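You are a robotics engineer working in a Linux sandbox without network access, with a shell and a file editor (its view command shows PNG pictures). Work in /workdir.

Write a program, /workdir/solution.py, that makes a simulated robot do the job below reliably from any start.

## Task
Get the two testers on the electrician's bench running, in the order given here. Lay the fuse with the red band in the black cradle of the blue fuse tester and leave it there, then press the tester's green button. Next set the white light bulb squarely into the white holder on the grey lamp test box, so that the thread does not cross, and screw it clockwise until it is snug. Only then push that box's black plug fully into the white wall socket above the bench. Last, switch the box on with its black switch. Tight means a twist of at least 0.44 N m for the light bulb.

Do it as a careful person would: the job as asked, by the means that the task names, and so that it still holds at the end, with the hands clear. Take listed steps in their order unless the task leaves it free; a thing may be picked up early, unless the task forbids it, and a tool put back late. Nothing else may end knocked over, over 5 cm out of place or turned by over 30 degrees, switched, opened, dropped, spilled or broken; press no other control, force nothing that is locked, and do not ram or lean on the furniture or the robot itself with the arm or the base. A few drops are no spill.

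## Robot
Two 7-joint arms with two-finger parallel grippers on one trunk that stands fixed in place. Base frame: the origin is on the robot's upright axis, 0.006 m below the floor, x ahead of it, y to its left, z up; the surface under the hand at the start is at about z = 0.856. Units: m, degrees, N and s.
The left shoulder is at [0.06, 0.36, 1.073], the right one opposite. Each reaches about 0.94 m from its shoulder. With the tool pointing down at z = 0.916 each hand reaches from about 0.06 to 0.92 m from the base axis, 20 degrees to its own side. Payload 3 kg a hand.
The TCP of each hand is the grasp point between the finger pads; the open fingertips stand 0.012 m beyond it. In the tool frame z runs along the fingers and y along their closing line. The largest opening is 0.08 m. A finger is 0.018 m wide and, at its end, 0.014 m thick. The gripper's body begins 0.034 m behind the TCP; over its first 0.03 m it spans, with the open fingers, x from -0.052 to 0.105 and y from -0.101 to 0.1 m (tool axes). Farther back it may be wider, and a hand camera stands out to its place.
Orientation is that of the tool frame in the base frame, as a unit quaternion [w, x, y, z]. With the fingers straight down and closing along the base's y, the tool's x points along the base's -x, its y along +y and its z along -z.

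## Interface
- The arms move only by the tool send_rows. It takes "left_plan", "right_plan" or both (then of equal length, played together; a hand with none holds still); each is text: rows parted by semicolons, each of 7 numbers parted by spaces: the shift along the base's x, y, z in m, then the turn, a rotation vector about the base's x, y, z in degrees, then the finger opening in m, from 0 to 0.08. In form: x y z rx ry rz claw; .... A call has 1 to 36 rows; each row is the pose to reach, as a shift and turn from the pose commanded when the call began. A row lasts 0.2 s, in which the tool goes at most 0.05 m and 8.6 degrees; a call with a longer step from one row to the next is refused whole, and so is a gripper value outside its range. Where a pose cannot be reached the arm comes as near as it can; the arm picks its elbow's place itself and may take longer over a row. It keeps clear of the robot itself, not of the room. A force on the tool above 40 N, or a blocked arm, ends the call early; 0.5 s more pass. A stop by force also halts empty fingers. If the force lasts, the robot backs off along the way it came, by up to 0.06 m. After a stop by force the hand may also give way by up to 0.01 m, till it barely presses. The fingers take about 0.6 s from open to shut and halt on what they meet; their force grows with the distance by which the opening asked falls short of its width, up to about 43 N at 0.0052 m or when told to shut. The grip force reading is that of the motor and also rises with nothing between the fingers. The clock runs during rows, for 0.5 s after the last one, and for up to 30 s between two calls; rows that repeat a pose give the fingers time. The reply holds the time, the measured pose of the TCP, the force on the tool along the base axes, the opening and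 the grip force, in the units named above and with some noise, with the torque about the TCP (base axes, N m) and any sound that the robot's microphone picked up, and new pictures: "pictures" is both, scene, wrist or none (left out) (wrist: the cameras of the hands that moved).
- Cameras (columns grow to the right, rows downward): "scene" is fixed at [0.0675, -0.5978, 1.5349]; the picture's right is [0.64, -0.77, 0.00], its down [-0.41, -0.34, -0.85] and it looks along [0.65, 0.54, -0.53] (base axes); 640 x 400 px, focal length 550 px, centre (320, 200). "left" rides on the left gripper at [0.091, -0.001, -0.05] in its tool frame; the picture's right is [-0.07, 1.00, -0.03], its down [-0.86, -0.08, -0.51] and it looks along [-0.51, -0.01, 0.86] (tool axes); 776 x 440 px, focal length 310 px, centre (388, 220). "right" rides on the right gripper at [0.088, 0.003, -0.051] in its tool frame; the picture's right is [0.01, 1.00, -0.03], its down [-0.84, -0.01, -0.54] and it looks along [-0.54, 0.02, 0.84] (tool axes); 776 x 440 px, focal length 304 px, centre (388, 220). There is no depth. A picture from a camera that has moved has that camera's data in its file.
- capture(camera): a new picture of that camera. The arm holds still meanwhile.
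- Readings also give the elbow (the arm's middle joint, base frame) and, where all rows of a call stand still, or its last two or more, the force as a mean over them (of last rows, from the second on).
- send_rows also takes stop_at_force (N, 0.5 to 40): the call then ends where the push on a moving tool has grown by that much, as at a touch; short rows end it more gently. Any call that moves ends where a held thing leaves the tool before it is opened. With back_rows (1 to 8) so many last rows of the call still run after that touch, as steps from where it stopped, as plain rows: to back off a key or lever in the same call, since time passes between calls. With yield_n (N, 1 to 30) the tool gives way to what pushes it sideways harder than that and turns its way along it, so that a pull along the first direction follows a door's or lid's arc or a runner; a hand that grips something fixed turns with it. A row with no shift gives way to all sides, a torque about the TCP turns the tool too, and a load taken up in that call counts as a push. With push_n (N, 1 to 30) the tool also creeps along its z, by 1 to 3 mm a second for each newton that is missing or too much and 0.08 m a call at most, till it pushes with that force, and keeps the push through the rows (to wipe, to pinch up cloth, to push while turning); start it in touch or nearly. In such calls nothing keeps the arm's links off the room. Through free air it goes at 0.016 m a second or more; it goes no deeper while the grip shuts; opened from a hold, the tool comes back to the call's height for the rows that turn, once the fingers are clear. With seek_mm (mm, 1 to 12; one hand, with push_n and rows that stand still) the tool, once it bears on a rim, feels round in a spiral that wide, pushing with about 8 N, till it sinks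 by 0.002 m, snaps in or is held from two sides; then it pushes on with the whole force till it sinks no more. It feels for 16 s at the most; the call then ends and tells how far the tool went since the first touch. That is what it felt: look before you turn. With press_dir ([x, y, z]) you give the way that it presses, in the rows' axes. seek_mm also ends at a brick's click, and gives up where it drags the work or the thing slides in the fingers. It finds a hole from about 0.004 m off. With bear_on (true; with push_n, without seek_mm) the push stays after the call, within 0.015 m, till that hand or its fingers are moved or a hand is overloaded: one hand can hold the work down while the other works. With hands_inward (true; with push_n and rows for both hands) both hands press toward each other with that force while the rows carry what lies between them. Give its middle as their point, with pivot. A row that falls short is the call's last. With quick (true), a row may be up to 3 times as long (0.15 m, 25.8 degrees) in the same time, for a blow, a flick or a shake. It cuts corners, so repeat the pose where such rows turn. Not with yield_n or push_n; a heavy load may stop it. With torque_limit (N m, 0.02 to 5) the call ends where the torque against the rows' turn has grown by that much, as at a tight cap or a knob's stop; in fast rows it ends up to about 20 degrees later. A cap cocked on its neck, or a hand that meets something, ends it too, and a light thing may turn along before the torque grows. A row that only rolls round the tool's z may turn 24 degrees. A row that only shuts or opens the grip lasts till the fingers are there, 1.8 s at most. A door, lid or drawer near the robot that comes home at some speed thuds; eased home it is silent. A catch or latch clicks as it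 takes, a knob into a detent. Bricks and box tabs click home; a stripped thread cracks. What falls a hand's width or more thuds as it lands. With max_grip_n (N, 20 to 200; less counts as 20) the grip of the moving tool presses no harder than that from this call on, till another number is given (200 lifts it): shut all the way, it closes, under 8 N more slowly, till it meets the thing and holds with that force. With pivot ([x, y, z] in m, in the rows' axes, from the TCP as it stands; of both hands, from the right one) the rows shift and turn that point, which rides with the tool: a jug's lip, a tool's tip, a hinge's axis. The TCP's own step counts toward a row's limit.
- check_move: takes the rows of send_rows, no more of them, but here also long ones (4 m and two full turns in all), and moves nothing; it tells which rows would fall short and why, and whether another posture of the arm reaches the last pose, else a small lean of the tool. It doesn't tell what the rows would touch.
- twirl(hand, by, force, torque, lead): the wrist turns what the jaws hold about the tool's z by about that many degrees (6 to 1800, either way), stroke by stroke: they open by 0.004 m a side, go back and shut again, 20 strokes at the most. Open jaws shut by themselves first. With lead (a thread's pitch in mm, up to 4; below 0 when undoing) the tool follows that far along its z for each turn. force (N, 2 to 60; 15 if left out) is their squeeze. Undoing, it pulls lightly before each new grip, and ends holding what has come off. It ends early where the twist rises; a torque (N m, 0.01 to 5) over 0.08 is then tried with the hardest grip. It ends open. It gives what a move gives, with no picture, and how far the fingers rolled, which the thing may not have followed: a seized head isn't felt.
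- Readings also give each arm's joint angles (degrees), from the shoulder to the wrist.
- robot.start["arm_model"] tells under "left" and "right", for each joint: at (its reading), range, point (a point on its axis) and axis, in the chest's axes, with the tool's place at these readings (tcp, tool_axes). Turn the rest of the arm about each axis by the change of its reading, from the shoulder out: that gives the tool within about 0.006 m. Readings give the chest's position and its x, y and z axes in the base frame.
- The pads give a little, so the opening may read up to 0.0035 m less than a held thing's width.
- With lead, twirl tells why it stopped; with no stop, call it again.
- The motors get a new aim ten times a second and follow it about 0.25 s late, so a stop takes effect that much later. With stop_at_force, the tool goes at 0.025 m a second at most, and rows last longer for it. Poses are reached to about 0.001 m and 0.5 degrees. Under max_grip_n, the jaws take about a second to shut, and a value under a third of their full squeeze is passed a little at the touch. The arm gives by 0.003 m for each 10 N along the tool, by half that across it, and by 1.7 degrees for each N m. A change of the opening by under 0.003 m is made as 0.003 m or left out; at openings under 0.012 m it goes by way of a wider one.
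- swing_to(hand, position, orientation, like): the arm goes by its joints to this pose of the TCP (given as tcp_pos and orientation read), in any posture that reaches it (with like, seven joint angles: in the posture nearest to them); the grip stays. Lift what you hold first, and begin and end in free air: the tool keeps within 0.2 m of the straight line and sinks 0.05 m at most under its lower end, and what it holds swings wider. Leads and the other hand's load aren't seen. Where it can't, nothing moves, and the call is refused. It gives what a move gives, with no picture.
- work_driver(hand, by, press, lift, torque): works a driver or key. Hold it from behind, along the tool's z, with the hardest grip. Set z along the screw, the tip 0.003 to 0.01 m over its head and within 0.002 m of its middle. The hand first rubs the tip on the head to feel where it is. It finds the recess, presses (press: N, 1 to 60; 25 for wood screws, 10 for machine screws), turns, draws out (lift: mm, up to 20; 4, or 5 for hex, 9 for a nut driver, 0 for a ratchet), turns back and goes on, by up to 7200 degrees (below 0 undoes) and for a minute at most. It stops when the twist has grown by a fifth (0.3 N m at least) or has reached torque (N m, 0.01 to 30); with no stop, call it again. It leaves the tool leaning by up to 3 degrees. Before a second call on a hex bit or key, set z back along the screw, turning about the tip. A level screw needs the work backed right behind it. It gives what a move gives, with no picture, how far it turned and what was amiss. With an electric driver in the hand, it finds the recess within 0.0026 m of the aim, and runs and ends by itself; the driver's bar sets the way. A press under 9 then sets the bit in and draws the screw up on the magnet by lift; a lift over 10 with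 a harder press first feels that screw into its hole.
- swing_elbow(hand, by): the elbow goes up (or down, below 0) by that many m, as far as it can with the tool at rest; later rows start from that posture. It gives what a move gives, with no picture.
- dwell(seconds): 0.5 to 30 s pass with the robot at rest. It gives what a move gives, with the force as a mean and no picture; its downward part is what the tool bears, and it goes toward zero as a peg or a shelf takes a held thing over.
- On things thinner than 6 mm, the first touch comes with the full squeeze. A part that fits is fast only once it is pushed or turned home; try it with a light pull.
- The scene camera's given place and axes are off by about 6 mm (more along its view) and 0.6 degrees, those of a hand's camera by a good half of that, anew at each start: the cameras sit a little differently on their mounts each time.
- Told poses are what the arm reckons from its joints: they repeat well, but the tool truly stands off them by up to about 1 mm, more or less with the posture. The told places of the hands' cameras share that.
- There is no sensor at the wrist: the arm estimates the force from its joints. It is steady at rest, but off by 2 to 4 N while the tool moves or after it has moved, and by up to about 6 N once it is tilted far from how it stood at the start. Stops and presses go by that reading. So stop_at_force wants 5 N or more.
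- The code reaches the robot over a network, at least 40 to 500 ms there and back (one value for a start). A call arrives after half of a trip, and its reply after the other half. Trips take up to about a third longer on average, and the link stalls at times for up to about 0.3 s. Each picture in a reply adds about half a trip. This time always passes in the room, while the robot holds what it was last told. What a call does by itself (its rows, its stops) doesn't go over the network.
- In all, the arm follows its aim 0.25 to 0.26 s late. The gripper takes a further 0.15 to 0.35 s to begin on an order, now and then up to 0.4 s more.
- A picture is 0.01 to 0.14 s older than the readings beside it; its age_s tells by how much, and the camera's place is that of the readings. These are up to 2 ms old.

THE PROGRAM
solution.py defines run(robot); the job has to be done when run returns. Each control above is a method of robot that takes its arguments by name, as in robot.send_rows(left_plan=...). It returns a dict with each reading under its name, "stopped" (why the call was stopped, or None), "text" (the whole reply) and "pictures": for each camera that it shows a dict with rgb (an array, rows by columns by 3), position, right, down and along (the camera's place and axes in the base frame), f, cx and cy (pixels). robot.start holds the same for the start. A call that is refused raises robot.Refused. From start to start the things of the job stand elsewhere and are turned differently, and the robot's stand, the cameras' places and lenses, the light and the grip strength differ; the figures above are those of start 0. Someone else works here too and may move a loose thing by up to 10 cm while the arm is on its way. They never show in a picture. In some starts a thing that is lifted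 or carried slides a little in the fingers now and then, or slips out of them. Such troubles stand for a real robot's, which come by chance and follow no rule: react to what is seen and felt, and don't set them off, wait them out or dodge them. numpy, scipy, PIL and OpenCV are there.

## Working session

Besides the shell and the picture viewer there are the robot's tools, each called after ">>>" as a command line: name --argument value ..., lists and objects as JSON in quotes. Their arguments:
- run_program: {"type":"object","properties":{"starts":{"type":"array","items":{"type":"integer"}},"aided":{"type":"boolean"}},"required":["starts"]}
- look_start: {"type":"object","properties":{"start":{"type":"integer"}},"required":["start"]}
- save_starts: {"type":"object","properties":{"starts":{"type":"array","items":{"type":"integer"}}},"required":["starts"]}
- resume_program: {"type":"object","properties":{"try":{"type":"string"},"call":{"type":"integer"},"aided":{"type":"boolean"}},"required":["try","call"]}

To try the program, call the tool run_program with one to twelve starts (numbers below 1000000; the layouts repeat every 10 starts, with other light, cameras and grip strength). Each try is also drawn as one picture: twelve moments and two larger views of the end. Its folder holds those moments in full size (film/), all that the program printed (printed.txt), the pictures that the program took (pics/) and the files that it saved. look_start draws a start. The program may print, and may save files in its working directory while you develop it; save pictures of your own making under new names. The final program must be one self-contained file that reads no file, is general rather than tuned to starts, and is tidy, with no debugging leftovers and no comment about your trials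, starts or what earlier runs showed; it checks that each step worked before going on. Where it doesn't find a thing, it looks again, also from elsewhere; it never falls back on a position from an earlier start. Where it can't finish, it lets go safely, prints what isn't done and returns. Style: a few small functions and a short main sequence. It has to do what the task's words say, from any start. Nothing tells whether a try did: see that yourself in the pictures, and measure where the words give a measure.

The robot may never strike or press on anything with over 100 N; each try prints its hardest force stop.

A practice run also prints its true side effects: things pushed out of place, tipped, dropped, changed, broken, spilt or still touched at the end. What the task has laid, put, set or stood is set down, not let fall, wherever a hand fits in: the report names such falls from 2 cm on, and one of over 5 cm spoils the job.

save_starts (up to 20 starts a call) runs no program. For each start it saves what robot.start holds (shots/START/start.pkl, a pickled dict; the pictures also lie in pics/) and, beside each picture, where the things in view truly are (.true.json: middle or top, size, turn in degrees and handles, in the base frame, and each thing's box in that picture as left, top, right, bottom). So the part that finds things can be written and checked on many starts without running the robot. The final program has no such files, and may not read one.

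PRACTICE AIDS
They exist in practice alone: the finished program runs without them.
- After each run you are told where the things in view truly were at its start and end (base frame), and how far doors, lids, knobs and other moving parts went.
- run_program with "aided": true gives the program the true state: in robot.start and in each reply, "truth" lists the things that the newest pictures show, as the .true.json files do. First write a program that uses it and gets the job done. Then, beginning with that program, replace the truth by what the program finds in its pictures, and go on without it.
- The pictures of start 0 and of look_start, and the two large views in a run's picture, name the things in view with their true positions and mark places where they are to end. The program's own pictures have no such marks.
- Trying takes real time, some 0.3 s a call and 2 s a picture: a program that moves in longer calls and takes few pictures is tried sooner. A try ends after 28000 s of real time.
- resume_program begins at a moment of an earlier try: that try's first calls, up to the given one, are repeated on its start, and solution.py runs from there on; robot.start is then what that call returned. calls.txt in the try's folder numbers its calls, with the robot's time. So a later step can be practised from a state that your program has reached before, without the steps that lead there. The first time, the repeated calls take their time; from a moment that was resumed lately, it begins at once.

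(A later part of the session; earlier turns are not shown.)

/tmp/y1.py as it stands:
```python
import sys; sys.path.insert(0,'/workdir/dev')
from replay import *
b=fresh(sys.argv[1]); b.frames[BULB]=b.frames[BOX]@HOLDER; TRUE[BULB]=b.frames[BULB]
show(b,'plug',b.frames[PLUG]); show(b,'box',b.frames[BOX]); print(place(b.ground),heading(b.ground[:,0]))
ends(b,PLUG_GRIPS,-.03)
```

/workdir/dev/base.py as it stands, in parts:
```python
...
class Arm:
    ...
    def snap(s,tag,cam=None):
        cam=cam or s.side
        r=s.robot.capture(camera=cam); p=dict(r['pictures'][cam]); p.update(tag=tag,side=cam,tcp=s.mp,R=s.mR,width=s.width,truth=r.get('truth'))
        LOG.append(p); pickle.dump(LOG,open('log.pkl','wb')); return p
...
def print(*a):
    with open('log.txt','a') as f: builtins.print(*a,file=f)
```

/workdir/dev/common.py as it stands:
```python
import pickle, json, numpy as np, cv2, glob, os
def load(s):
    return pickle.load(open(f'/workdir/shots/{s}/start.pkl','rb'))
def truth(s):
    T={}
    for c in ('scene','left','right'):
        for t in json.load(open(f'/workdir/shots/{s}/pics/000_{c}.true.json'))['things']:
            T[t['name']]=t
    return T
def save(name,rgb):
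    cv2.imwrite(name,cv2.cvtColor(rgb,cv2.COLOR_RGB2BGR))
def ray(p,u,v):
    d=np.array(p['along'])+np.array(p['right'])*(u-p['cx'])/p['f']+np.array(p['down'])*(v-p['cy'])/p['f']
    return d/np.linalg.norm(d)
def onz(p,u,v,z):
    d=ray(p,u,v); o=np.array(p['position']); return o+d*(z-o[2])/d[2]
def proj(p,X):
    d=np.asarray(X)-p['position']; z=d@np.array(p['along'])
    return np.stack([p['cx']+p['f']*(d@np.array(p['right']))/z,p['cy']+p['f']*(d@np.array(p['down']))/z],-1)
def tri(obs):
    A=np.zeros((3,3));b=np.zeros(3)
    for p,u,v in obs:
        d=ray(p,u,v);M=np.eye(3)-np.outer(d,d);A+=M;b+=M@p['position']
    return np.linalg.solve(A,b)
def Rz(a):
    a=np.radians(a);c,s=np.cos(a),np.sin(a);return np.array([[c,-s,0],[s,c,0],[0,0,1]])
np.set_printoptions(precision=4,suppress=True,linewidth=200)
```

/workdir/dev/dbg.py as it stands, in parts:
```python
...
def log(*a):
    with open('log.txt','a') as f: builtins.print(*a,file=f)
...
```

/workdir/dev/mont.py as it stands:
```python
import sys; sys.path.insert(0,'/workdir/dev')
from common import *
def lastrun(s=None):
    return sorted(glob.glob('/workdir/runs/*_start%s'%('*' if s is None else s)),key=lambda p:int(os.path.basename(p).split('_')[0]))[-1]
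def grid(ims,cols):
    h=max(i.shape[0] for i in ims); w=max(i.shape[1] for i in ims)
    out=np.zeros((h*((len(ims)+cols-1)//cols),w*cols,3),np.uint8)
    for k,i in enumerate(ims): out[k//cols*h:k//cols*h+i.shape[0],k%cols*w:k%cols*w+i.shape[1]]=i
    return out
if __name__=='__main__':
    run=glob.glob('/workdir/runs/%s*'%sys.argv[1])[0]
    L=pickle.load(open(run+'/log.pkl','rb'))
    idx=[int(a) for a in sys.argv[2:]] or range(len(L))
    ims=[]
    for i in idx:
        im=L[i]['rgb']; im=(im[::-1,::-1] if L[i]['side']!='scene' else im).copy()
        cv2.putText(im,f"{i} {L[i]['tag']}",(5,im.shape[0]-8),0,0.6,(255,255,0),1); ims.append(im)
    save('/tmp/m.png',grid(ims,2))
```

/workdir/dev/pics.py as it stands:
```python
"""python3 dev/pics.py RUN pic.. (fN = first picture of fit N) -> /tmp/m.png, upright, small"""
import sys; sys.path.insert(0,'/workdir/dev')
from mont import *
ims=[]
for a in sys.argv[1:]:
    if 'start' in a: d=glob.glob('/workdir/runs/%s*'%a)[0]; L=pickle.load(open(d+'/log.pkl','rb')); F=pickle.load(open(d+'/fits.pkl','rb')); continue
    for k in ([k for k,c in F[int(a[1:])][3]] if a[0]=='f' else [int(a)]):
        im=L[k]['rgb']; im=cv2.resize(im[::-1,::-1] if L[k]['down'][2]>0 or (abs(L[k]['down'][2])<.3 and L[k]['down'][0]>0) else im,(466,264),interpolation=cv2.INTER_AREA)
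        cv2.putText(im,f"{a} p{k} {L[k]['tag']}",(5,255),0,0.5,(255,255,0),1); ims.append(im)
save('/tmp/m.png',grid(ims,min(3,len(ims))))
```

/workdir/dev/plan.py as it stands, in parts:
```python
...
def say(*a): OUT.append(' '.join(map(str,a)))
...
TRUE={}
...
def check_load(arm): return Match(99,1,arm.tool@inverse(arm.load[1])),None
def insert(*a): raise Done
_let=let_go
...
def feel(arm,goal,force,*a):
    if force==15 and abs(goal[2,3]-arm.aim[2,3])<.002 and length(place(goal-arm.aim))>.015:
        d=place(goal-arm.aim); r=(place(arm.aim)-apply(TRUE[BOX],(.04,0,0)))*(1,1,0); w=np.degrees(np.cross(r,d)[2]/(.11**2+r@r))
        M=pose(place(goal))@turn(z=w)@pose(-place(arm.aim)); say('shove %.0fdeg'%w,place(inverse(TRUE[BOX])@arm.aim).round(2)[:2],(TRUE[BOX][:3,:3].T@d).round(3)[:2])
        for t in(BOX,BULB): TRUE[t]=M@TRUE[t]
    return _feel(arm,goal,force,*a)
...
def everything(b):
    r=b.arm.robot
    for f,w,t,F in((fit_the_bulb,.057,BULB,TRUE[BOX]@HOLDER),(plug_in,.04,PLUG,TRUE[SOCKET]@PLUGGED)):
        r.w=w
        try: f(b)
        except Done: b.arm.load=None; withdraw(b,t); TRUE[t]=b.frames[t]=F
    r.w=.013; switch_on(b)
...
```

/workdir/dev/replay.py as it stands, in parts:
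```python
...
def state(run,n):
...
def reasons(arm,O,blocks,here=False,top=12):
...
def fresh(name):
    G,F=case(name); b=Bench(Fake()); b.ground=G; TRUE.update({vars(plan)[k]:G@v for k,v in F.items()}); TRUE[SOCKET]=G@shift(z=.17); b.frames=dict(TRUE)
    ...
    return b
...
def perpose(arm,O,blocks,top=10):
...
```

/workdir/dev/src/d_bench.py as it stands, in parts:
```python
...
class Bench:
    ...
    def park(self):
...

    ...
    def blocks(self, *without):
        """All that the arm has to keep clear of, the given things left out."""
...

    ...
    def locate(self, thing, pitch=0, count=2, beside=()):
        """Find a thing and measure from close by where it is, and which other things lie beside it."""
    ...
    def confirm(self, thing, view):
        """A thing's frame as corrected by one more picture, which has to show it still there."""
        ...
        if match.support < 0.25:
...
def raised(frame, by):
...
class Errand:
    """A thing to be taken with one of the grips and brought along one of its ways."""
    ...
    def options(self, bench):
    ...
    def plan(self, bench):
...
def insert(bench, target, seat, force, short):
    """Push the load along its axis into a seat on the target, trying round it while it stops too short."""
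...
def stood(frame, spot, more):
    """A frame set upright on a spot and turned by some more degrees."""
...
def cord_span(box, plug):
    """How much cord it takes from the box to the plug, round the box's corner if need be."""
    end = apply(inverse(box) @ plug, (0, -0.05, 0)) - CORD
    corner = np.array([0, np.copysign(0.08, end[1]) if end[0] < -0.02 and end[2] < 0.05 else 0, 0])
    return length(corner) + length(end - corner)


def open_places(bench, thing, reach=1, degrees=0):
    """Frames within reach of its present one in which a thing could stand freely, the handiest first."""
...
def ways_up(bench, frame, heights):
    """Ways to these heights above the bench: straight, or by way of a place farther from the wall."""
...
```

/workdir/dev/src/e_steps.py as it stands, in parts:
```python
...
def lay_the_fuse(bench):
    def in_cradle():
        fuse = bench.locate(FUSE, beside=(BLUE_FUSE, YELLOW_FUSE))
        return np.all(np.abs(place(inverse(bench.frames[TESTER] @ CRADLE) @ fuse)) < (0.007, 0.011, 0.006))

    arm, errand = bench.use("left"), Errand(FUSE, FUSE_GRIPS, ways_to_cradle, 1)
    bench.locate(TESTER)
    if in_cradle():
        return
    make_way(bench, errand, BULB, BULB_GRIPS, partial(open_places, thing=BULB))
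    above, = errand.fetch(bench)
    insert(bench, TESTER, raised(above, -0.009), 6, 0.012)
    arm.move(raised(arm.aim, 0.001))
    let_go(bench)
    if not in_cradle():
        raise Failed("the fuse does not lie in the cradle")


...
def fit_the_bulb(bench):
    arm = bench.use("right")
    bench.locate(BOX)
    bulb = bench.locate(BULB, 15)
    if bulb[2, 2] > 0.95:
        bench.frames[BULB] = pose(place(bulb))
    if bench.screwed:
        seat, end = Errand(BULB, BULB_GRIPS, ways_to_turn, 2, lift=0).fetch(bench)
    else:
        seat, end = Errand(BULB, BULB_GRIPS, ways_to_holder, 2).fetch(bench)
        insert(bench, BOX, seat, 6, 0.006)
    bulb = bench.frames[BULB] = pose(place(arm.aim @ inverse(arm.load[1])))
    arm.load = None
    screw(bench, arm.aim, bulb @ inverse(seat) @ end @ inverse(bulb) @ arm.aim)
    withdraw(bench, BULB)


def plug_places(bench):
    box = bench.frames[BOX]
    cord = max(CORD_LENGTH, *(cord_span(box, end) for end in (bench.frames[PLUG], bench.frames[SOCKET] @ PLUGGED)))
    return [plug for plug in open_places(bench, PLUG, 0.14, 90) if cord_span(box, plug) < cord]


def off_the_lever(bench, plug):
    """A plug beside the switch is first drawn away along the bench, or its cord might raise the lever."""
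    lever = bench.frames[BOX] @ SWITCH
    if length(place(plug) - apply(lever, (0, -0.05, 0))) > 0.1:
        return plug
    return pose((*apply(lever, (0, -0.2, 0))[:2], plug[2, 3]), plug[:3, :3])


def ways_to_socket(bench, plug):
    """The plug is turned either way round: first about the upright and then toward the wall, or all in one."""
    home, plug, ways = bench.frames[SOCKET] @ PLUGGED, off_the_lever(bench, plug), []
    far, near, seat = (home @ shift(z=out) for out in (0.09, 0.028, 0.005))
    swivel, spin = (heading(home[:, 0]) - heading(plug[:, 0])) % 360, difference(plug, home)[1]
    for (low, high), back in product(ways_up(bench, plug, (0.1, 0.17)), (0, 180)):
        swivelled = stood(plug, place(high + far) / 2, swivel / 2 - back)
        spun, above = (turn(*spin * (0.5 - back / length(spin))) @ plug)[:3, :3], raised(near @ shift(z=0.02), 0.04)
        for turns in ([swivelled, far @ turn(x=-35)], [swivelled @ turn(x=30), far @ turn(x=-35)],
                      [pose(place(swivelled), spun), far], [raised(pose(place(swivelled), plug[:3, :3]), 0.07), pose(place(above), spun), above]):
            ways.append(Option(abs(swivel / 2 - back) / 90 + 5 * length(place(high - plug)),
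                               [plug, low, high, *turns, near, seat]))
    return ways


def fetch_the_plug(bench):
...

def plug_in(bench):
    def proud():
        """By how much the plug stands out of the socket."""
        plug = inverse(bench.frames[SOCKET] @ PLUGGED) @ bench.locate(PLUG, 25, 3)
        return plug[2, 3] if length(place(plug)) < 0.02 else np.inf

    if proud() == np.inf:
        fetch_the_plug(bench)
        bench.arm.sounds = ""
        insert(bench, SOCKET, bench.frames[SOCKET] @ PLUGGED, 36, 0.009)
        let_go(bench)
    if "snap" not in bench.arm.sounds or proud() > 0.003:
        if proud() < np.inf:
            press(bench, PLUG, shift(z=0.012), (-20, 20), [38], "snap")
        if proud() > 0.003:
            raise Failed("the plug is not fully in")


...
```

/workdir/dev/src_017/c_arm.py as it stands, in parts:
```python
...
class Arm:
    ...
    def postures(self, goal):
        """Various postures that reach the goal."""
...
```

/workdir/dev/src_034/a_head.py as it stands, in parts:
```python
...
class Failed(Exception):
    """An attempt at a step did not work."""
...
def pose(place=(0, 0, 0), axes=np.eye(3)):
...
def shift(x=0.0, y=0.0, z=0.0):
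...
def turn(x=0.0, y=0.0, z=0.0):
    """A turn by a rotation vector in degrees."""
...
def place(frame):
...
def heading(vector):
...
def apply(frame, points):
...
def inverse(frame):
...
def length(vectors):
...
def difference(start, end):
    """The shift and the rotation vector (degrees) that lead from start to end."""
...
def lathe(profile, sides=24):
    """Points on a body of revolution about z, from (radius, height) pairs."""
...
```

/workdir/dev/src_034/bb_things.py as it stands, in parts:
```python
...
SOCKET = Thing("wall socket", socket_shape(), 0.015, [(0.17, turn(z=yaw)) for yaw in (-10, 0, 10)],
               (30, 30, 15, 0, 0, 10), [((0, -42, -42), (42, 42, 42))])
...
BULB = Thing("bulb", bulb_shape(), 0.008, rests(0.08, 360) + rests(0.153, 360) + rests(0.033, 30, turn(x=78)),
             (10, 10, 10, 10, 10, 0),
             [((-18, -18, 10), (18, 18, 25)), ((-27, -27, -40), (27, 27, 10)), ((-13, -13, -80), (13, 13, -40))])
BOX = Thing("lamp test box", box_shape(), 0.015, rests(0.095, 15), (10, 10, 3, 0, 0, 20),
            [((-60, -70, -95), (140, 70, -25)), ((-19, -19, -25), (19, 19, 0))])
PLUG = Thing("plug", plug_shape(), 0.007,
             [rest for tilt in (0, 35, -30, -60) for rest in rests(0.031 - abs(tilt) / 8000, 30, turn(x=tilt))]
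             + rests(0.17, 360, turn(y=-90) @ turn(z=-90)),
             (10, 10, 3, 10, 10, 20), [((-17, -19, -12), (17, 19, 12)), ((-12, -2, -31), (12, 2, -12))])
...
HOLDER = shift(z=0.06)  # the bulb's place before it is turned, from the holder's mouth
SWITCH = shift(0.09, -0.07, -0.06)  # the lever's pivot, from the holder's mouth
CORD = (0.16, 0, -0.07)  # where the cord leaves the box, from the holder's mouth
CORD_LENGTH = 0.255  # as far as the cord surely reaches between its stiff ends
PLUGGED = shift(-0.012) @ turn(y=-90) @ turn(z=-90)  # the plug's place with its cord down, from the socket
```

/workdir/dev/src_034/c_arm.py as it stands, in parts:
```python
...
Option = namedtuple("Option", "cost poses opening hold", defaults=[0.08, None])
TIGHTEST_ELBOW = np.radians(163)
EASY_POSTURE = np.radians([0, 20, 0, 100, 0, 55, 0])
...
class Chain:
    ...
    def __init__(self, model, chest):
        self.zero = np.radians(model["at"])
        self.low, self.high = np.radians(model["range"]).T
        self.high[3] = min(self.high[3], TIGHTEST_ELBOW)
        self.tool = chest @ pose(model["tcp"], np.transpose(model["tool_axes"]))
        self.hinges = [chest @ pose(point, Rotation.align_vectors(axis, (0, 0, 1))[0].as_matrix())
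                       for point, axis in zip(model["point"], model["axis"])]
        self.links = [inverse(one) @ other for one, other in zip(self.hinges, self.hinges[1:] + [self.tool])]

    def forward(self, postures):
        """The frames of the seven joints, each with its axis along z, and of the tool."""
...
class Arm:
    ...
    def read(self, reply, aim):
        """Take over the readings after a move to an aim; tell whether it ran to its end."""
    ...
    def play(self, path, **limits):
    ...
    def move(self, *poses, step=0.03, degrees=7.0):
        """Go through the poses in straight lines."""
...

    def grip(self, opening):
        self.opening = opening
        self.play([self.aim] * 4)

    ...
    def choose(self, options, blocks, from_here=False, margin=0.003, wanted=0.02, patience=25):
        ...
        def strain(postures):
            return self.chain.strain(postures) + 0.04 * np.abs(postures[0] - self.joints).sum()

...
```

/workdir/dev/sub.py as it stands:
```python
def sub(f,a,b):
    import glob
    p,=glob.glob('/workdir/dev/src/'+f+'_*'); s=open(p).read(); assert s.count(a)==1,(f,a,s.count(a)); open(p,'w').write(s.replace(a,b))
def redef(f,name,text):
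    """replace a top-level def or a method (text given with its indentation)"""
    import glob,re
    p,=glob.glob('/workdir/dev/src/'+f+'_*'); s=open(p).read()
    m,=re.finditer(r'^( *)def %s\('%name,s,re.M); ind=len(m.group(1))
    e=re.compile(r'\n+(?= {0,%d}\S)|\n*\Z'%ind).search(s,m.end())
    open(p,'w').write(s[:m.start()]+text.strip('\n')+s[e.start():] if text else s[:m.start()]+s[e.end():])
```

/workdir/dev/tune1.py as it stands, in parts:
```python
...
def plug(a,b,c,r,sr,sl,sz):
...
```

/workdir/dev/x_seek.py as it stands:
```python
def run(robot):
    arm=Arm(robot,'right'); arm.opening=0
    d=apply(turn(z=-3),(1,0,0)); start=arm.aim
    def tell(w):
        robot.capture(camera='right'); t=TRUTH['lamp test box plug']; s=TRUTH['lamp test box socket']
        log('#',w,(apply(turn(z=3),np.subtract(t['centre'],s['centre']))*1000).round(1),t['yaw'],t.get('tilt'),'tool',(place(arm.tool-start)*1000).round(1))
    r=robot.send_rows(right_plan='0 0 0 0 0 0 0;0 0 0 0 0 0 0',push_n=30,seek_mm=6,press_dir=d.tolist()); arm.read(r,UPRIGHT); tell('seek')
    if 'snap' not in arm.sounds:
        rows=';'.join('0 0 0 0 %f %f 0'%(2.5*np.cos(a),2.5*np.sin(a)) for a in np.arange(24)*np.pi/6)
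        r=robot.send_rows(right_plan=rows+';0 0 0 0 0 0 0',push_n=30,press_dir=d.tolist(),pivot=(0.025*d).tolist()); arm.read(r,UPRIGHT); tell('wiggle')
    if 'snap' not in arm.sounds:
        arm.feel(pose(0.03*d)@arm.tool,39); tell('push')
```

View /tmp/m.png

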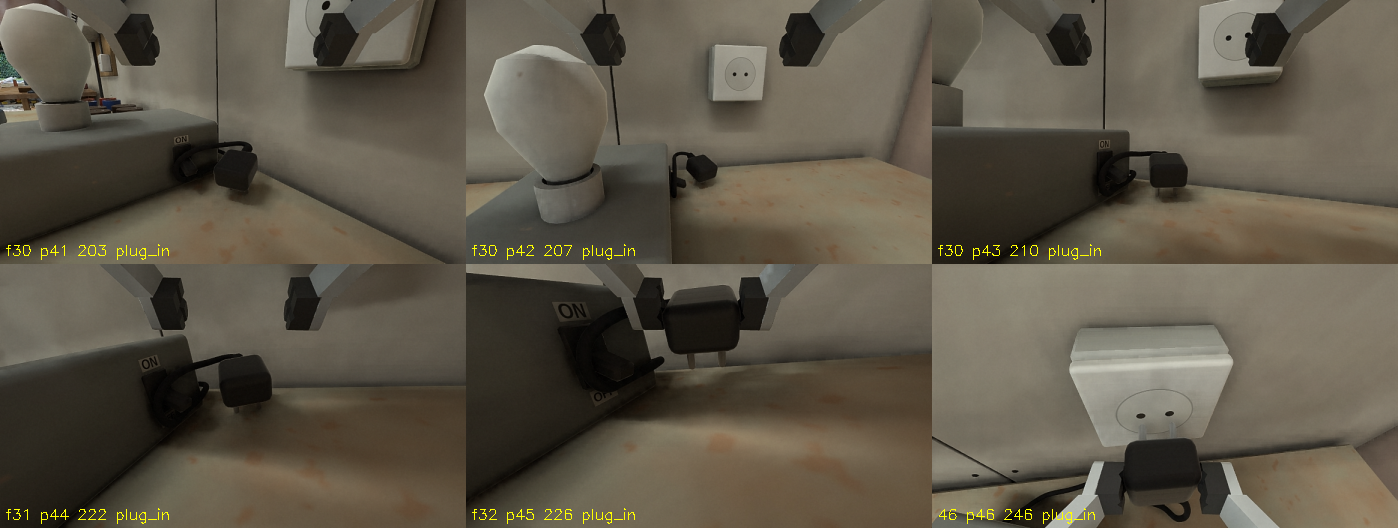

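```bash
cd /workdir
python3 - <<'EOF'
import pickle,cv2,numpy as np
L=pickle.load(open('/workdir/runs/035_start3/log.pkl','rb'))
ims=[]
for k,(x,y,w) in ((41,(205,165,60)),(42,(222,170,50)),(43,(195,170,60)),(44,(205,125,80))):
    im=L[k]['rgb']; im=im[::-1,::-1] if L[k]['down'][2]>0 or (abs(L[k]['down'][2])<.3 and L[k]['down'][0]>0) else im
    s=776/466; c=im[int((y-w*.7)*s):int((y+w*.7)*s),int((x-w)*s):int((x+w)*s)]
    ims.append(cv2.resize(np.uint8(255*(c/255)**.5),(500,350),interpolation=cv2.INTER_CUBIC))
cv2.imwrite('/tmp/m.png',np.vstack([np.hstack(ims[:2]),np.hstack(ims[2:])])[...,::-1])
EOF
for r in 021_start3 026_start3 027_start3; do A='## plug_in' W=120 dev/lg $r "click|chose|fit box" | head -8; done; python3 dev/tr.py 035_start3 | tail -8
```

```text
=== 021_start3
# chose of 1908 cost 0.5 11/45/0.7 -> -168/0/-0.0 gap 11 open 0.054
# chose of 36 cost 0.1 12/45/0.7 -> -168/0/0.0 gap 18 open 0.046
# chose of 912 cost 2.1 7/13/-0.2 -> -4/80/1.0 gap 23 open 0.054
# chose of 180 cost 0.3 6/13/-0.2 -> -177/16/0.3 gap 10 open 0.046
# chose of 6444 cost 3.4 4/24/0.2 -> 119/10/-0.2 gap 28 open 0.068
# chose of 36 cost 0.1 4/24/0.2 -> 119/10/-0.2 gap 35 open 0.057
# chose of 756 cost 4.0 -24/27/-0.4 -> 4/84/0.6 gap 9 open 0.068
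=== 026_start3
# chose of 264 cost 2.8 10/35/-0.6 -> -5/100/1.0 gap 4 open 0.054
# chose of 24 cost 1.5 10/35/-0.6 -> -5/100/1.0 gap 11 open 0.045
!222 swing_to r t 462.2 [0.6086, -0.6149, 0.9643] F [2.1, -0.6, -3.5] M [0.3, 0.23, -0.24] w 0.0354 dq 0.2 click 
=== 027_start3
# chose of 144 cost 4.1 77/9/0.0 -> -13/96/0.6 gap 5 open 0.068
# chose of 828 cost 2.9 40/25/0.4 -> 36/31/0.5 gap 8 open 0.054
# chose of 36 cost 0.1 40/25/0.4 -> 29/28/0.5 gap 20 open 0.046
# chose of 312 cost 2.9 44/35/-0.6 -> -5/100/1.0 gap 5 open 0.054
# chose of 24 cost 1.7 44/35/-0.6 -> -5/100/1.0 gap 22 open 0.045
# chose of 54 cost 0.1 62/45/0.7 -> 62/9/0.2 gap 17 open 0.030
!350 r t 693.3 [0.6231, -0.5838, 0.8949] F [1.0, -1.5, -0.7] M [0.07, 0.08, -0.23] w 0.0287 click 
035_start3
   bulb [8] -3 z0.9080 [153] -3 z0.9210 [161] -33 z1.0120 [203] 59 z0.9810 [246] 42 z0.9810 [293] 49 z0.9810 [299] 51 z0.9810 [356] 45 z0.9810 [518] 46 z0.9810
    box [0] -4 (0.656 -0.464) [203] -3 (0.655 -0.465) [246] -20 (0.643 -0.495) [293] -13 (0.634 -0.469) [299] -11 (0.634 -0.466) [356] -17 (0.627 -0.473) [518] -16 (0.630 -0.468)
```

View /tmp/m.png

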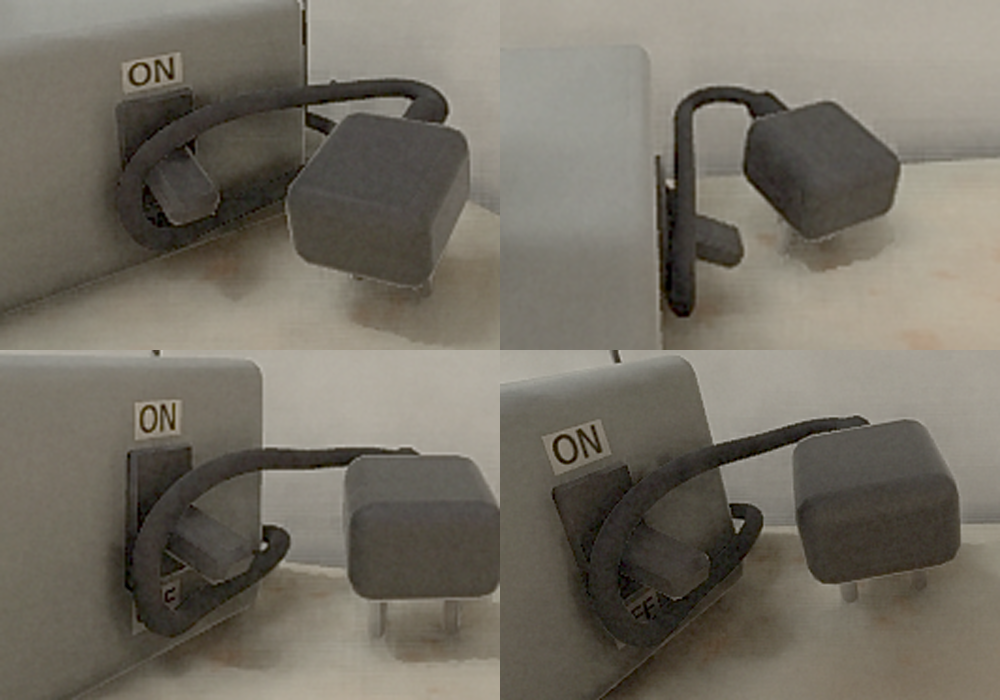

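```bash
cd /workdir && python3 dev/tr.py 035_start6 | tail -2; python3 /tmp/y1.py 6; python3 /tmp/y1.py 2; sed -n '/^.219 /,/^!223 /p' runs/035_start6/log.txt | sed 's/send_rows //; s/  */ /g' | cut -c1-170
```

```text
   bulb [24] -1 z0.9060 [122] -1 z0.9180 [131] -1 z1.0090 [175] 96 z0.9780 [235] 78 z0.9780
    box [0] 0 (0.674 -0.305) [175] 0 (0.673 -0.305) [235] -18 (0.650 -0.321) [245] -17 (0.649 -0.319)
plug [-0.082 -0.013  0.031] yaw -88 tilt 0 top->0
box [-0.159  0.119  0.095] yaw 2 tilt 0 top->0
[ 0.789  -0.4296  0.853 ] -2.0
   -130/0/-0.0 -2/90/+0.6 ['7 lamp t / 64 bulb', '15 lamp t unreach', '15 lamp t unreach']
   50/10/+0.2 6/96/+0.6 ['9 lamp t / 82 bulb', '8 lamp t / 79 bulb', '8 lamp t / 90 bulb']
   50/20/+0.3 14/103/+0.6 ['11 lamp t / 85 parts ', '8 lamp t / 82 bulb', '3 parts  / 77 parts ']
   50/30/+0.5 22/109/+0.6 ['13 lamp t / 67 bulb', '6 parts  / 63 parts ', '-16 parts  / 52 parts ']
   50/40/+0.6 31/114/+0.5 ['16 lamp t / 76 bulb', '10 lamp t / 50 parts ', '8 parts  / 36 parts ']
   50/50/+0.8 40/119/+0.4 ['18 lamp t / 54 parts ', '-8 bench / 35 parts ', '-8 bench / 20 parts ']
   -50/10/+0.2 -10/96/+0.6 ['5 lamp t / 53 bulb', '-29 bulb / -26 bulb', '-29 bulb / -3 bulb']
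   50/40/-0.6 31/114/-0.5 ['13 bench / 76 bulb', '10 lamp t / 35 parts ', '8 parts  / 22 parts ']
   50/30/-0.5 22/109/-0.6 ['13 lamp t / 72 parts ', '6 parts  / 65 parts ', '-16 parts  / 54 parts ']
   50/20/-0.3 14/103/-0.6 ['5 lamp t / 85 parts ', '8 lamp t / 85 parts ', '5 parts  / 75 parts ']
   27/33/-0.5 -2/120/-0.9 ['11 lamp t / 45 parts ', '-10 bench / 32 parts ', '-10 bench / 17 parts ']
   36/24/-0.3 -2/110/-0.9 ['17 lamp t / 77 parts ', '-3 bulb / 48 bulb', '-9 bulb / 41 parts ']
   55/17/-0.2 -2/100/-1.0 ['20 lamp t / 91 bulb', '-6 bulb / 36 parts ', '-9 bulb / 15 parts ']
   90/7/-0.0 -2/90/-1.0 ['15 lamp t / 85 bulb', '-5 bulb unreach', '-9 bulb unreach']
   125/17/+0.2 -2/80/-1.0 ['15 wall s / 77 wall s', '-6 bulb unreach', '-8 bulb unreach']
plug [-0.099 -0.185  0.031] yaw -135 tilt 0 top->0
box [-0.157  0.085  0.096] yaw -172 tilt 0 top->0
[ 0.8611 -0.5379  0.848 ] -6.000000000000001
   179/10/-0.2 -14/84/+0.6 ['15 back w / 98 wall s', '-7 bulb unreach', '-14 bulb unreach']
   179/0/-0.0 -6/90/+0.6 ['26 back w / 111 bulb', '2 bulb unreach', '-2 bulb unreach']
   -1/10/+0.2 2/96/+0.6 ['39 back w / 105 parts ', '3 lamp t / 52 parts ', '3 lamp t / 64 bulb']
   -1/20/+0.3 10/103/+0.6 ['51 bench / 75 parts ', '-8 lamp t / 54 parts ', '-8 lamp t / 60 bulb']
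   -1/30/+0.5 18/109/+0.6 ['48 bench / 45 parts ', '-7 lamp t / 46 bulb', '-9 parts  / 52 lamp t']
   -1/40/+0.6 27/114/+0.5 ['36 bench / 23 parts ', '-9 lamp t / 21 lamp t', '-9 lamp t / 23 lamp t']
   -1/50/+0.8 36/119/+0.4 ['24 bench / 56 side w', '-8 bench / 15 lamp t', '-8 bench / 16 parts ']
   79/20/-0.3 10/77/+0.6 ['39 back w / 86 side w', '8 bulb / 87 drawer', '9 bulb / 96 drawer']
   79/10/-0.2 2/84/+0.6 ['38 back w / 104 side w', '-15 bulb / 89 bulb', '-14 bulb / 95 bulb']
   -1/40/-0.6 27/114/-0.5 ['14 bench / 29 parts ', '-9 lamp t / -2 lamp t', '-9 lamp t / -3 lamp t']
   -1/30/-0.5 18/109/-0.6 ['27 bench / 45 parts ', '-7 lamp t / 20 lamp t', '-9 parts  / 20 lamp t']
   -1/20/-0.3 10/103/-0.6 ['47 bench / 75 parts ', '-8 lamp t / 65 bulb', '-8 lamp t / 75 bulb']
   -1/10/-0.2 2/96/-0.6 ['53 bench / 105 bulb', '3 lamp t / 76 bulb', '3 lamp t / 79 bulb']
   -1/0/-0.0 -6/90/-0.6 ['52 back w / 110 bulb', '2 bulb unreach', '-2 bulb unreach']
   179/10/+0.2 -14/84/-0.6 ['31 back w / 98 wall s', '-7 bulb unreach', '-14 bulb unreach']
   -101/10/-0.2 -14/96/-0.6 ['36 back w / 104 bulb', '-13 bulb / 31 parts ', '-10 bulb / -20 bulb']
   79/10/+0.2 2/84/-0.6 ['38 back w / 106 wall s', '1 bulb / 60 bulb', '-20 bulb / 72 bulb']
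   79/20/+0.3 10/77/-0.6 ['39 back w / 90 side w', '-5 bulb / 55 bulb', '-10 bulb / 73 bulb']
   115/30/-0.5 -6/60/+0.9 ['27 bench unreach', '-19 bulb / 110 bulb', '-19 bulb / 112 bulb']
   129/20/-0.3 -6/70/+0.9 ['27 back w unreach', '-25 bulb / 101 bulb', '-26 bulb / 106 bulb']
   129/10/-0.2 -6/80/+1.0 ['45 back w / 94 side w', '-25 bulb unreach', '-28 bulb unreach']
   129/0/-0.0 -6/90/+1.0 ['53 back w / 111 side w', '-24 bulb unreach', '-27 bulb unreach']
   -51/10/+0.2 -6/100/+1.0 ['53 bench / 104 side w', '-14 lamp t / 45 bulb', '-19 bulb / 58 bulb']
   -51/10/-0.2 -6/100/-1.0 ['53 bench / 103 side w', '-3 bulb / 42 bulb', '-19 bulb / 56 bulb']
   -51/0/-0.0 -6/90/-1.0 ['55 bench / 111 bulb', '-3 bulb unreach', '-15 bulb unreach']
   129/10/+0.2 -6/80/-1.0 ['46 back w / 95 side w', '4 bulb unreach', '-12 bulb unreach']
   129/20/+0.3 -6/70/-0.9 ['27 back w unreach', '14 bulb / 101 bulb', '5 bulb / 103 parts ']
   115/30/+0.5 -6/60/-0.9 ['31 back w unreach', '21 bulb / 109 bulb', '10 bulb / 112 bulb']
.219 swing_to r t 440.9 [0.6983, -0.4807, 0.9994] F [0.9, 0.1, -4.4] M [0.09, -0.28, 0.22] w 0.0536 q [-21, 14, 12, 120, 92, 19, 32] dq 1.7 
.220 swing_to r t 442.6 [0.6889, -0.4421, 1.0165] F [1.8, -1.2, -3.5] M [0.16, -0.22, 0.37] w 0.0536 q [-20, 10, 13, 124, 126, 22, 0] dq 2.8 
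.221 swing_to r t 444.1 [0.6964, -0.4241, 1.0245] F [0.9, -1.4, -5.6] M [0.32, -0.57, 0.44] w 0.0536 q [-19, 9, 11, 127, 145, 35, -21] dq 2.9 
.222 swing_to r t 445.4 [0.72, -0.426, 1.0237] F [1.6, 3.1, -6.9] M [0.2, -0.64, -0.02] w 0.0536 q [-20, 14, 10, 127, 153, 53, -33] dq 3.1 
!223 swing_to r t 447.0 [0.7387, -0.4262, 1.0223] F [2.6, 0.2, -3.2] M [0.36, -0.34, 0.22] w 0.0536 q [-23, 20, 12, 125, 154, 65, -39] dq 5.5 stopped (right hand): the fo
```

```bash
cd /workdir && cat > /tmp/y3.py <<'EOF'
import sys,re; sys.path.insert(0,'/workdir/dev')
from replay import *
for k in range(10):
    b=fresh(str(k)); print(k,'%.3f %.3f'%(cord_span(b.frames[BOX],b.frames[PLUG]),cord_span(b.frames[BOX],b.frames[SOCKET]@PLUGGED)),end=' | ')
print()
for run,n,rng in(('035_start6',28,range(213,224)),('035_start3',32,range(227,246,2))):
    b,F=state(run,n); grip=inverse(F[n][2])@b.arm.tool
    for l in open('/workdir/runs/%s/log.txt'%run):
        m=re.match(r'[.!](\d+) swing_to .* F (\[[^]]*\]) .* q (\[[^]]*\])',l)
        if m and int(m[1]) in rng:
            P=b.arm.chain.forward([np.radians(eval(m[3]))])[7,0]@inverse(grip); print(m[1],place(inverse(b.ground)@P).round(3),'%.3f'%cord_span(b.frames[BOX],P),m[2])
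EOF
python3 /tmp/y3.py
```

```text
0 0.227 0.247 | 1 0.152 0.238 | 2 0.296 0.324 | 3 0.102 0.210 | 4 0.271 0.300 | 5 0.232 0.145 | 6 0.228 0.158 | 7 0.162 0.221 | 8 0.139 0.118 | 9 0.197 0.204 | 
213 [-0.073 -0.064  0.036] 0.249 [3.3, 3.3, -4.2]
214 [-0.061 -0.118  0.041] 0.281 [0.6, 1.7, -3.7]
215 [-0.054 -0.152  0.045] 0.307 [0.8, 2.4, -3.1]
216 [-0.054 -0.144  0.104] 0.302 [1.6, 1.3, -3.9]
217 [-0.062 -0.126  0.124] 0.290 [1.8, -1.8, -4.8]
218 [-0.075 -0.092  0.13 ] 0.264 [1.7, 0.1, -5.1]
219 [-0.082 -0.052  0.143] 0.233 [0.9, 0.1, -4.4]
220 [-0.1   -0.015  0.152] 0.213 [1.8, -1.2, -3.5]
221 [-0.091  0.002  0.169] 0.194 [0.9, -1.4, -5.6]
222 [-0.063  0.     0.175] 0.177 [1.6, 3.1, -6.9]
223 [-0.044 -0.002  0.171] 0.166 [2.6, 0.2, -3.2]
227 [-0.046  0.039  0.038] 0.133 [-1.0, 1.0, -1.1]
229 [-0.065 -0.06   0.046] 0.232 [0.0, 2.8, -1.2]
231 [-0.074 -0.092  0.093] 0.275 [0.7, 1.0, -1.8]
233 [-0.085 -0.036  0.207] 0.286 [0.2, 0.2, -3.6]
235 [-0.081 -0.031  0.199] 0.259 [0.0, 0.1, -2.4]
237 [-0.069 -0.017  0.206] 0.239 [1.5, -1.2, -2.2]
239 [-0.06  -0.005  0.209] 0.222 [0.7, -1.3, -1.9]
241 [-0.062 -0.     0.206] 0.217 [1.3, -1.6, -0.3]
243 [-0.058  0.002  0.215] 0.230 [0.1, -0.7, -3.0]
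245 [-0.039 -0.007  0.18 ] 0.222 [-0.2, 0.6, -1.6]
```

```bash
cd /workdir && python3 dev/pics.py 035_start6 f25
```

```text
(no output)
```

View /tmp/m.png

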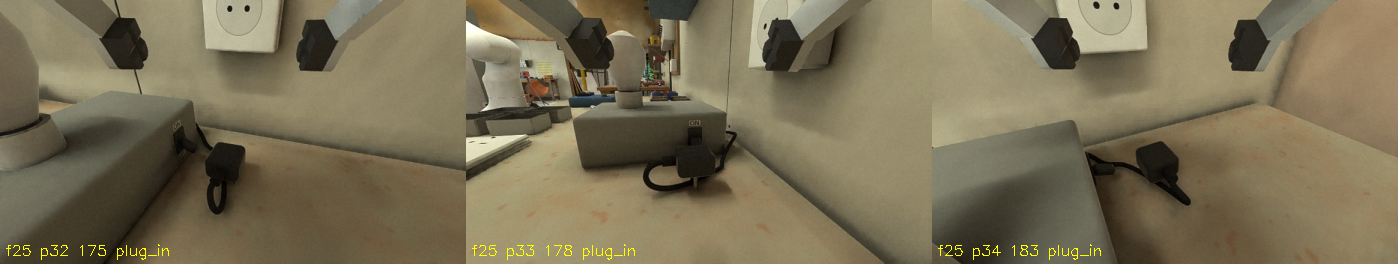

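```bash
cd /workdir && cat > /tmp/e1.py <<'EOF'
import sys; sys.path.insert(0,'/workdir/dev')
from sub import *
redef('e','plug_places','''def cord_strain(bench, plug):
    """By how much a frame of the plug might overstretch the cord."""
    box, known = bench.frames[BOX], (bench.frames[PLUG], bench.frames[SOCKET] @ PLUGGED)
    return max(0, cord_span(box, plug) - max(CORD_LENGTH, *(cord_span(box, end) for end in known)))


def plug_places(bench):
    return [plug for plug in open_places(bench, PLUG, 0.14, 90) if not cord_strain(bench, plug)]
''')
redef('e','off_the_lever','''def off_the_lever(bench, plug):
    """A plug beside the switch is first drawn past it and away along the bench, or its cord might raise the lever."""
    lever, end = bench.frames[BOX] @ SWITCH, apply(plug, SLEEVE)
    if length(end - apply(lever, (0, -0.03, 0))) > 0.1:
        return [plug]
    return [pose((spot - end) * (1, 1, 0)) @ plug for spot in apply(lever, [(-0.05, -0.07, 0), (-0.04, -0.12, 0)])]
''')
redef('e','ways_to_socket','''def ways_to_socket(bench, plug):
    """The plug is turned either way round: about the upright and then toward the wall, or in one, early or late."""
    home, (*firsts, plug) = bench.frames[SOCKET] @ PLUGGED, off_the_lever(bench, plug)
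    far, near, seat = (home @ shift(z=out) for out in (0.09, 0.028, 0.005))
    swivel, spin = (heading(home[:, 0]) - heading(plug[:, 0])) % 360, difference(plug, home)[1]
    tipped, above = far @ turn(x=-35), near @ shift(0, 0.04, 0.02)
    for (low, high), back in product(ways_up(bench, plug, (0.1, 0.17)), (0, 180)):
        halfway, spun = place(high + far) / 2, (turn(*spin * (0.5 - back / length(spin))) @ plug)[:3, :3]
        swivelled = stood(plug, halfway, swivel / 2 - back)
        for turns in ([swivelled, tipped], [swivelled @ turn(x=30), tipped], [pose(halfway, spun), far],
                      [raised(pose(halfway, plug[:3, :3]), 0.07), pose(place(above), spun), above]):
            poses = [*firsts, plug, low, high, *turns, near, seat]
            strain = max(cord_strain(bench, frame) for frame in poses)
            yield Option(abs(swivel / 2 - back) / 90 + 5 * length(place(high - plug)) + 60 * strain, poses)
''')
sub('bb','CORD_LENGTH =',"SLEEVE = (0, -0.05, 0)  # where the cord leaves the plug\nCORD_LENGTH =")
sub('d','apply(inverse(box) @ plug, (0, -0.05, 0))','apply(inverse(box) @ plug, SLEEVE)')
redef('d','insert','''def insert(bench, target, seat, short, **seeking):
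    """Push the load along its axis into a seat on the target, trying round it while it stops too short."""
    arm, seat = bench.arm, inverse(bench.frames[target]) @ seat
    for aside in [(0, 0, 0), *lathe([(0.002, 0)], 6)]:
        match, view = check_load(arm)
        if match.support < 0.22:
            raise Failed(f"the {arm.load[0].name} sits askew in the hand")
        goal, grip = bench.confirm(target, view) @ seat @ pose(aside), arm.load[1]
        arm.move(goal @ shift(z=0.026) @ grip, step=0.005, degrees=3)
        touched = arm.feel(goal @ shift(z=-0.0075) @ grip, 6)
        if seeking:
            arm.push([arm.aim] * 2, -goal[:3, 2], **seeking)
        if touched and (inverse(goal) @ arm.tool @ inverse(grip))[2, 3] < short:
            return
        arm.move(goal @ shift(z=0.028) @ grip, step=0.005)
    raise Failed(f"the {arm.load[0].name} does not go into the {target.name}")
''')
sub('c','''    def grip(self, opening):''','''    def push(self, path, direction, **seeking):
        """Go along a path while pressing firmly in a direction."""
        self.play(path, push_n=30, press_dir=direction.tolist(), **seeking)
        self.aim = self.tool

    def grip(self, opening):''')
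sub('e','raised(above, -0.009), 6, 0.012)','raised(above, -0.009), 0.012)')
sub('e','seat, 6, 0.006)','seat, 0.006)')
sub('e','''        insert(bench, SOCKET, bench.frames[SOCKET] @ PLUGGED, 36, 0.009)
''','''        insert(bench, SOCKET, bench.frames[SOCKET] @ PLUGGED, 0.01, seek_mm=6)
        rock_home(bench.arm)
''')
sub('e','def plug_in(bench):','''def rock_home(arm):
    """Rock the plug on its pins under a firm push, wider each time, till it snaps in."""
    for degrees in (2.5, 4):
        if "snap" not in arm.sounds:
            pins = arm.aim @ inverse(arm.load[1]) @ shift(z=-0.02)
            tilts = [*lathe([(degrees, 0)] * 2, 12), (0, 0, 0)]
            arm.push([pins @ turn(*tilt) @ inverse(pins) @ arm.aim for tilt in tilts], -pins[:3, 2])


def plug_in(bench):''')
sub('c','TIGHTEST_ELBOW = np.radians(163)','WIDEST_ANGLES = np.radians([118, 95, 135, 163, 180, 150, 210])')
sub('c','''        self.low, self.high = np.radians(model["range"]).T
        self.high[3] = min(self.high[3], TIGHTEST_ELBOW)
''','''        self.low, self.high = np.clip(np.radians(model["range"]).T, -WIDEST_ANGLES, WIDEST_ANGLES)
''')
sub('c','0.04 * np.abs(postures[0] - self.joints).sum()','0.15 * np.abs(postures[0] - self.joints).sum()')
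EOF
python3 /tmp/e1.py; python3 - <<'EOF'
p='/workdir/dev/plan.py'; s=open(p).read()
s=s.replace("def insert(*a): raise Done","def insert(*a,**k): raise Done")
s=s.replace("    r=b.arm.robot\n    for f,w","    r=b.arm.robot; b.locate(SOCKET,35,3); b.park(); say('first',r.n)\n    for f,w")
open(p,'w').write(s)
EOF
dev/pp all 3 6 2 0 1 5 9 4 7 13 | sort -k2n
```

```text
ok  0 all first 19 [c1.9 0/30/-0.5>-50/30/-0.5 gap28 o80 n8 1s] [c1.7 62/30/-0.5>7/60/+0.9 gap27 o50 n11 4s] [c0.1 97/45/+0.7>97/9/+0.2 gap13 o30 n7 0s] calls 112 16s
ok  1 all first 11 [c3.9 90/60/-0.9>-5/60/-0.9 gap12 o80 n8 2s] [c1.3 29/40/+0.6>119/40/+0.6 gap14 o50 n7 2s] put plug [-0.17  0.06] 31 [c2.0 -61/30/+0.5>-2/60/-0.9 gap18 o50 n10 5s] [c0.0 -17/40/+0.6>-17/4/+0.1 gap14 o30 n7 0s] calls 128 167s
ok  2 all first 15 [c2.5 30/40/-0.6>-50/40/-0.6 gap16 o80 n8 6s] [c5.0 79/20/-0.3>10/77/+0.6 gap8 o68 n11 2s] [c0.0 -88/40/+0.6>-88/4/+0.1 gap14 o30 n7 0s] calls 108 21s
ok  3 all first 15 [c2.8 90/50/-0.8>10/50/-0.8 gap9 o80 n8 2s] [c4.1 40/44/-0.6>-3/60/+0.9 gap8 o50 n11 3s] [c2.2 41/20/-0.3>41/20/-0.3 gap58 o0 n5 1s] shove -9deg [-0.04 -0.08] [-0.02   0.029] [c1.5 55/43/+0.6>4/15/+0.1 gap11 o30 n7 0s] calls 137 19s
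ok  4 all first 16 [c3.4 90/60/-0.9>-20/60/-0.9 gap12 o80 n8 1s] [c5.1 6/30/-0.4>-21/40/-0.6 gap16 o68 n7 0s] put plug [-0.14  0.01] 14 [c2.0 109/10/+0.2>5/100/+1.0 gap32 o50 n10 4s] [c0.2 -46/50/+0.8>-46/14/+0.2 gap12 o30 n7 0s] calls 134 71s
ok  5 all first 11 [c1.9 0/30/-0.5>-50/30/-0.5 gap22 o80 n8 2s] [c1.6 -42/20/-0.3>-4/70/+0.9 gap7 o50 n10 4s] [c0.1 42/45/+0.7>42/9/+0.2 gap17 o30 n7 0s] calls 110 17s
BAD 6 all box(-0.16,0.12,2) plug(-0.08,-0.01,-88) bulb(-0.27,0.40,2) first 11 [c2.2 0/40/-0.6>-50/40/-0.6 gap16 o80 n8 3s] [c8.4 50/40/+0.6>31/114/+0.5 gap4 o68 n12 3s] FAILED: the right hand finds no clear way calls 76 27s
ok  7 all first 16 [c3.0 90/60/-0.9>-40/60/-0.9 gap12 o80 n8 1s] [c6.2 63/62/+0.9>77/60/+0.9 gap4 o50 n7 1s] put plug [-0.11 -0.02] -18 [c2.1 77/10/+0.2>5/100/+1.0 gap17 o50 n10 5s] [c0.1 -27/45/+0.7>-27/9/+0.2 gap17 o30 n7 0s] calls 144 61s
ok  9 all first 15 [c1.9 0/30/-0.5>-50/30/-0.5 gap16 o80 n8 1s] [c3.1 62/50/+0.8>6/40/-0.6 gap14 o50 n11 4s] [c0.1 10/35/+0.6>-170/1/-0.0 gap10 o30 n7 0s] calls 112 16s
ok  13 all first 11 [c2.7 90/60/-0.9>40/60/-0.9 gap12 o80 n8 2s] [c4.1 40/44/-0.6>-3/60/+0.9 gap8 o50 n11 2s] [c2.2 41/20/-0.3>41/20/-0.3 gap58 o0 n5 1s] shove -9deg [-0.04 -0.08] [-0.02   0.029] [c1.5 55/43/+0.6>4/15/+0.1 gap11 o30 n7 0s] calls 135 15s
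```

```bash
cd /workdir && cat > /tmp/y4.py <<'EOF'
import sys; sys.path.insert(0,'/workdir/dev')
from replay import *
b=fresh(sys.argv[1]); b.frames[BULB]=b.frames[BOX]@HOLDER; TRUE[BULB]=b.frames[BULB]
e=Errand(PLUG,vars(plan)[sys.argv[2]],ways_to_socket,1); O=list(e.options(b)); print(len(O))
reasons(b.arm,O,b.blocks(PLUG),top=7); perpose(b.arm,O,b.blocks(PLUG),6)
EOF
python3 /tmp/y4.py 6 PLUG_GRIPS > /tmp/o6 & python3 /tmp/y4.py 1 SIDE_GRIPS; python3 /tmp/y1.py 1; wait; cat /tmp/o6
```

```text
672
  9/21/+0.3>-2/110/+0.9 {'lost7': 8, 'hand socket plates 2': 4, 'lost8': 4}
  -7/24/+0.3>-2/110/+0.9 {'hand wall socket 0': 8, 'lost7': 8, 'hand socket plates 2': 4, 'lost8': 4}
  c5.7 -7/24/+0.3>-2/110/+0.9 limbs 101 73 ['8', '8', '8', '8', '22', '22', '56', '41', '11', '11']
  c4.8 9/21/+0.3>-2/110/+0.9 limbs 104 73 ['7', '4wall s', '4wall s', '4wall s', '43', '43', '56', '41', '11', '11']
  c4.7 2/33/-0.5>-2/120/-0.9 limbs 118 60 ['6', '6', '6', '6', '-1wall s', '-1wall s', '57', '19', '-10bench', '-10bench']
  c3.0 29/30/+0.5>-2/120/+0.9 limbs 111 60 ['7', '1wall s', '1wall s', '1wall s', '33', '33', '59', '19', '-11bench', '-11bench']
  c3.8 15/31/+0.5>-2/120/+0.9 limbs 114 60 ['11', '7', '7', '7', '-9wall s', '-9wall s', '48', '19', '-11bench', '-11bench']
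  c5.7 15/30/-0.5>-2/120/-0.9 limbs 112 49 ['9', '9', '9', '9', '9', '13', '54', '9', '-22bench', '-22bench']
plug [-0.028  0.068  0.03 ] yaw -59 tilt 0 top->0
box [-0.094  0.334  0.095] yaw -105 tilt 0 top->0
[ 0.846  -0.4086  0.852 ] -2.0
   -21/50/+0.8 -44/119/+0.4 ['7 lamp t / 89 drawer', '-8 bench / 48 lamp t', '-8 bench / 49 socket']
   -21/40/-0.6 -35/114/-0.5 ['13 bench / 92 bench', '13 bench / 73 socket', '13 bench / 70 lamp t']
   -7/24/+0.3 -2/110/+0.9 ['11 back w / 108 drawer', '19 bench / 73 bench', '11 socket / 72 bench']
   29/30/+0.5 -2/120/+0.9 ['17 wall s / 96 parts ', '-23 bench / 49 bench', '-23 bench / 47 socket']
   2/33/-0.5 -2/120/-0.9 ['17 wall s / 93 bench', '-22 bench / 49 bench', '-22 bench / 47 socket']
2304
  50/40/+0.6>31/114/+0.5 {'hand parts bin -2': 6, 'OK 33/33 limb parts bin 41 gap 4': 3, 'OK 33/33 limb parts bin 40 gap 4': 3}
  50/40/-0.6>31/114/-0.5 {'OK 14/14 limb parts bin 25 gap 4': 6, 'hand parts bin -2': 6}
  c8.4 50/40/-0.6>31/114/-0.5 limbs 97 36 ['6', '6', '18', '18', '18', '18', '24', '45', '4parts ', '4parts ', '10']
  c8.4 50/40/+0.6>31/114/+0.5 limbs 97 56 ['13', '13', '19', '15', '15', '15', '15', '45', '4parts ', '4parts ', '10']
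  c6.8 50/20/+0.3>14/103/+0.6 limbs 91 78 ['5', '5', '4wall s', '-8wall s', '-8wall s', '-8wall s', '-8wall s', '2parts ', '2parts ', '5']
  c5.7 145/12/+0.2>-2/80/-1.0 limbs 84 -1000 ['5', '6', '-2wall s', '-2wall s', '-1back w', '-1back w', '-1back w', '24', '16', '-8bulb', '-8bulb']
  c3.5 125/17/+0.2>-2/80/-1.0 limbs 86 -1000 ['13', '14', '2wall s', '1back w', '1back w', '1back w', '1back w', '3bulb', '-8bulb', '-8bulb']
  c3.5 143/12/+0.2>-2/80/-1.0 limbs 88 -1000 ['11', '11', '3wall s', '3wall s', '11', '11', '11', '5', '-8bulb', '-8bulb']
```

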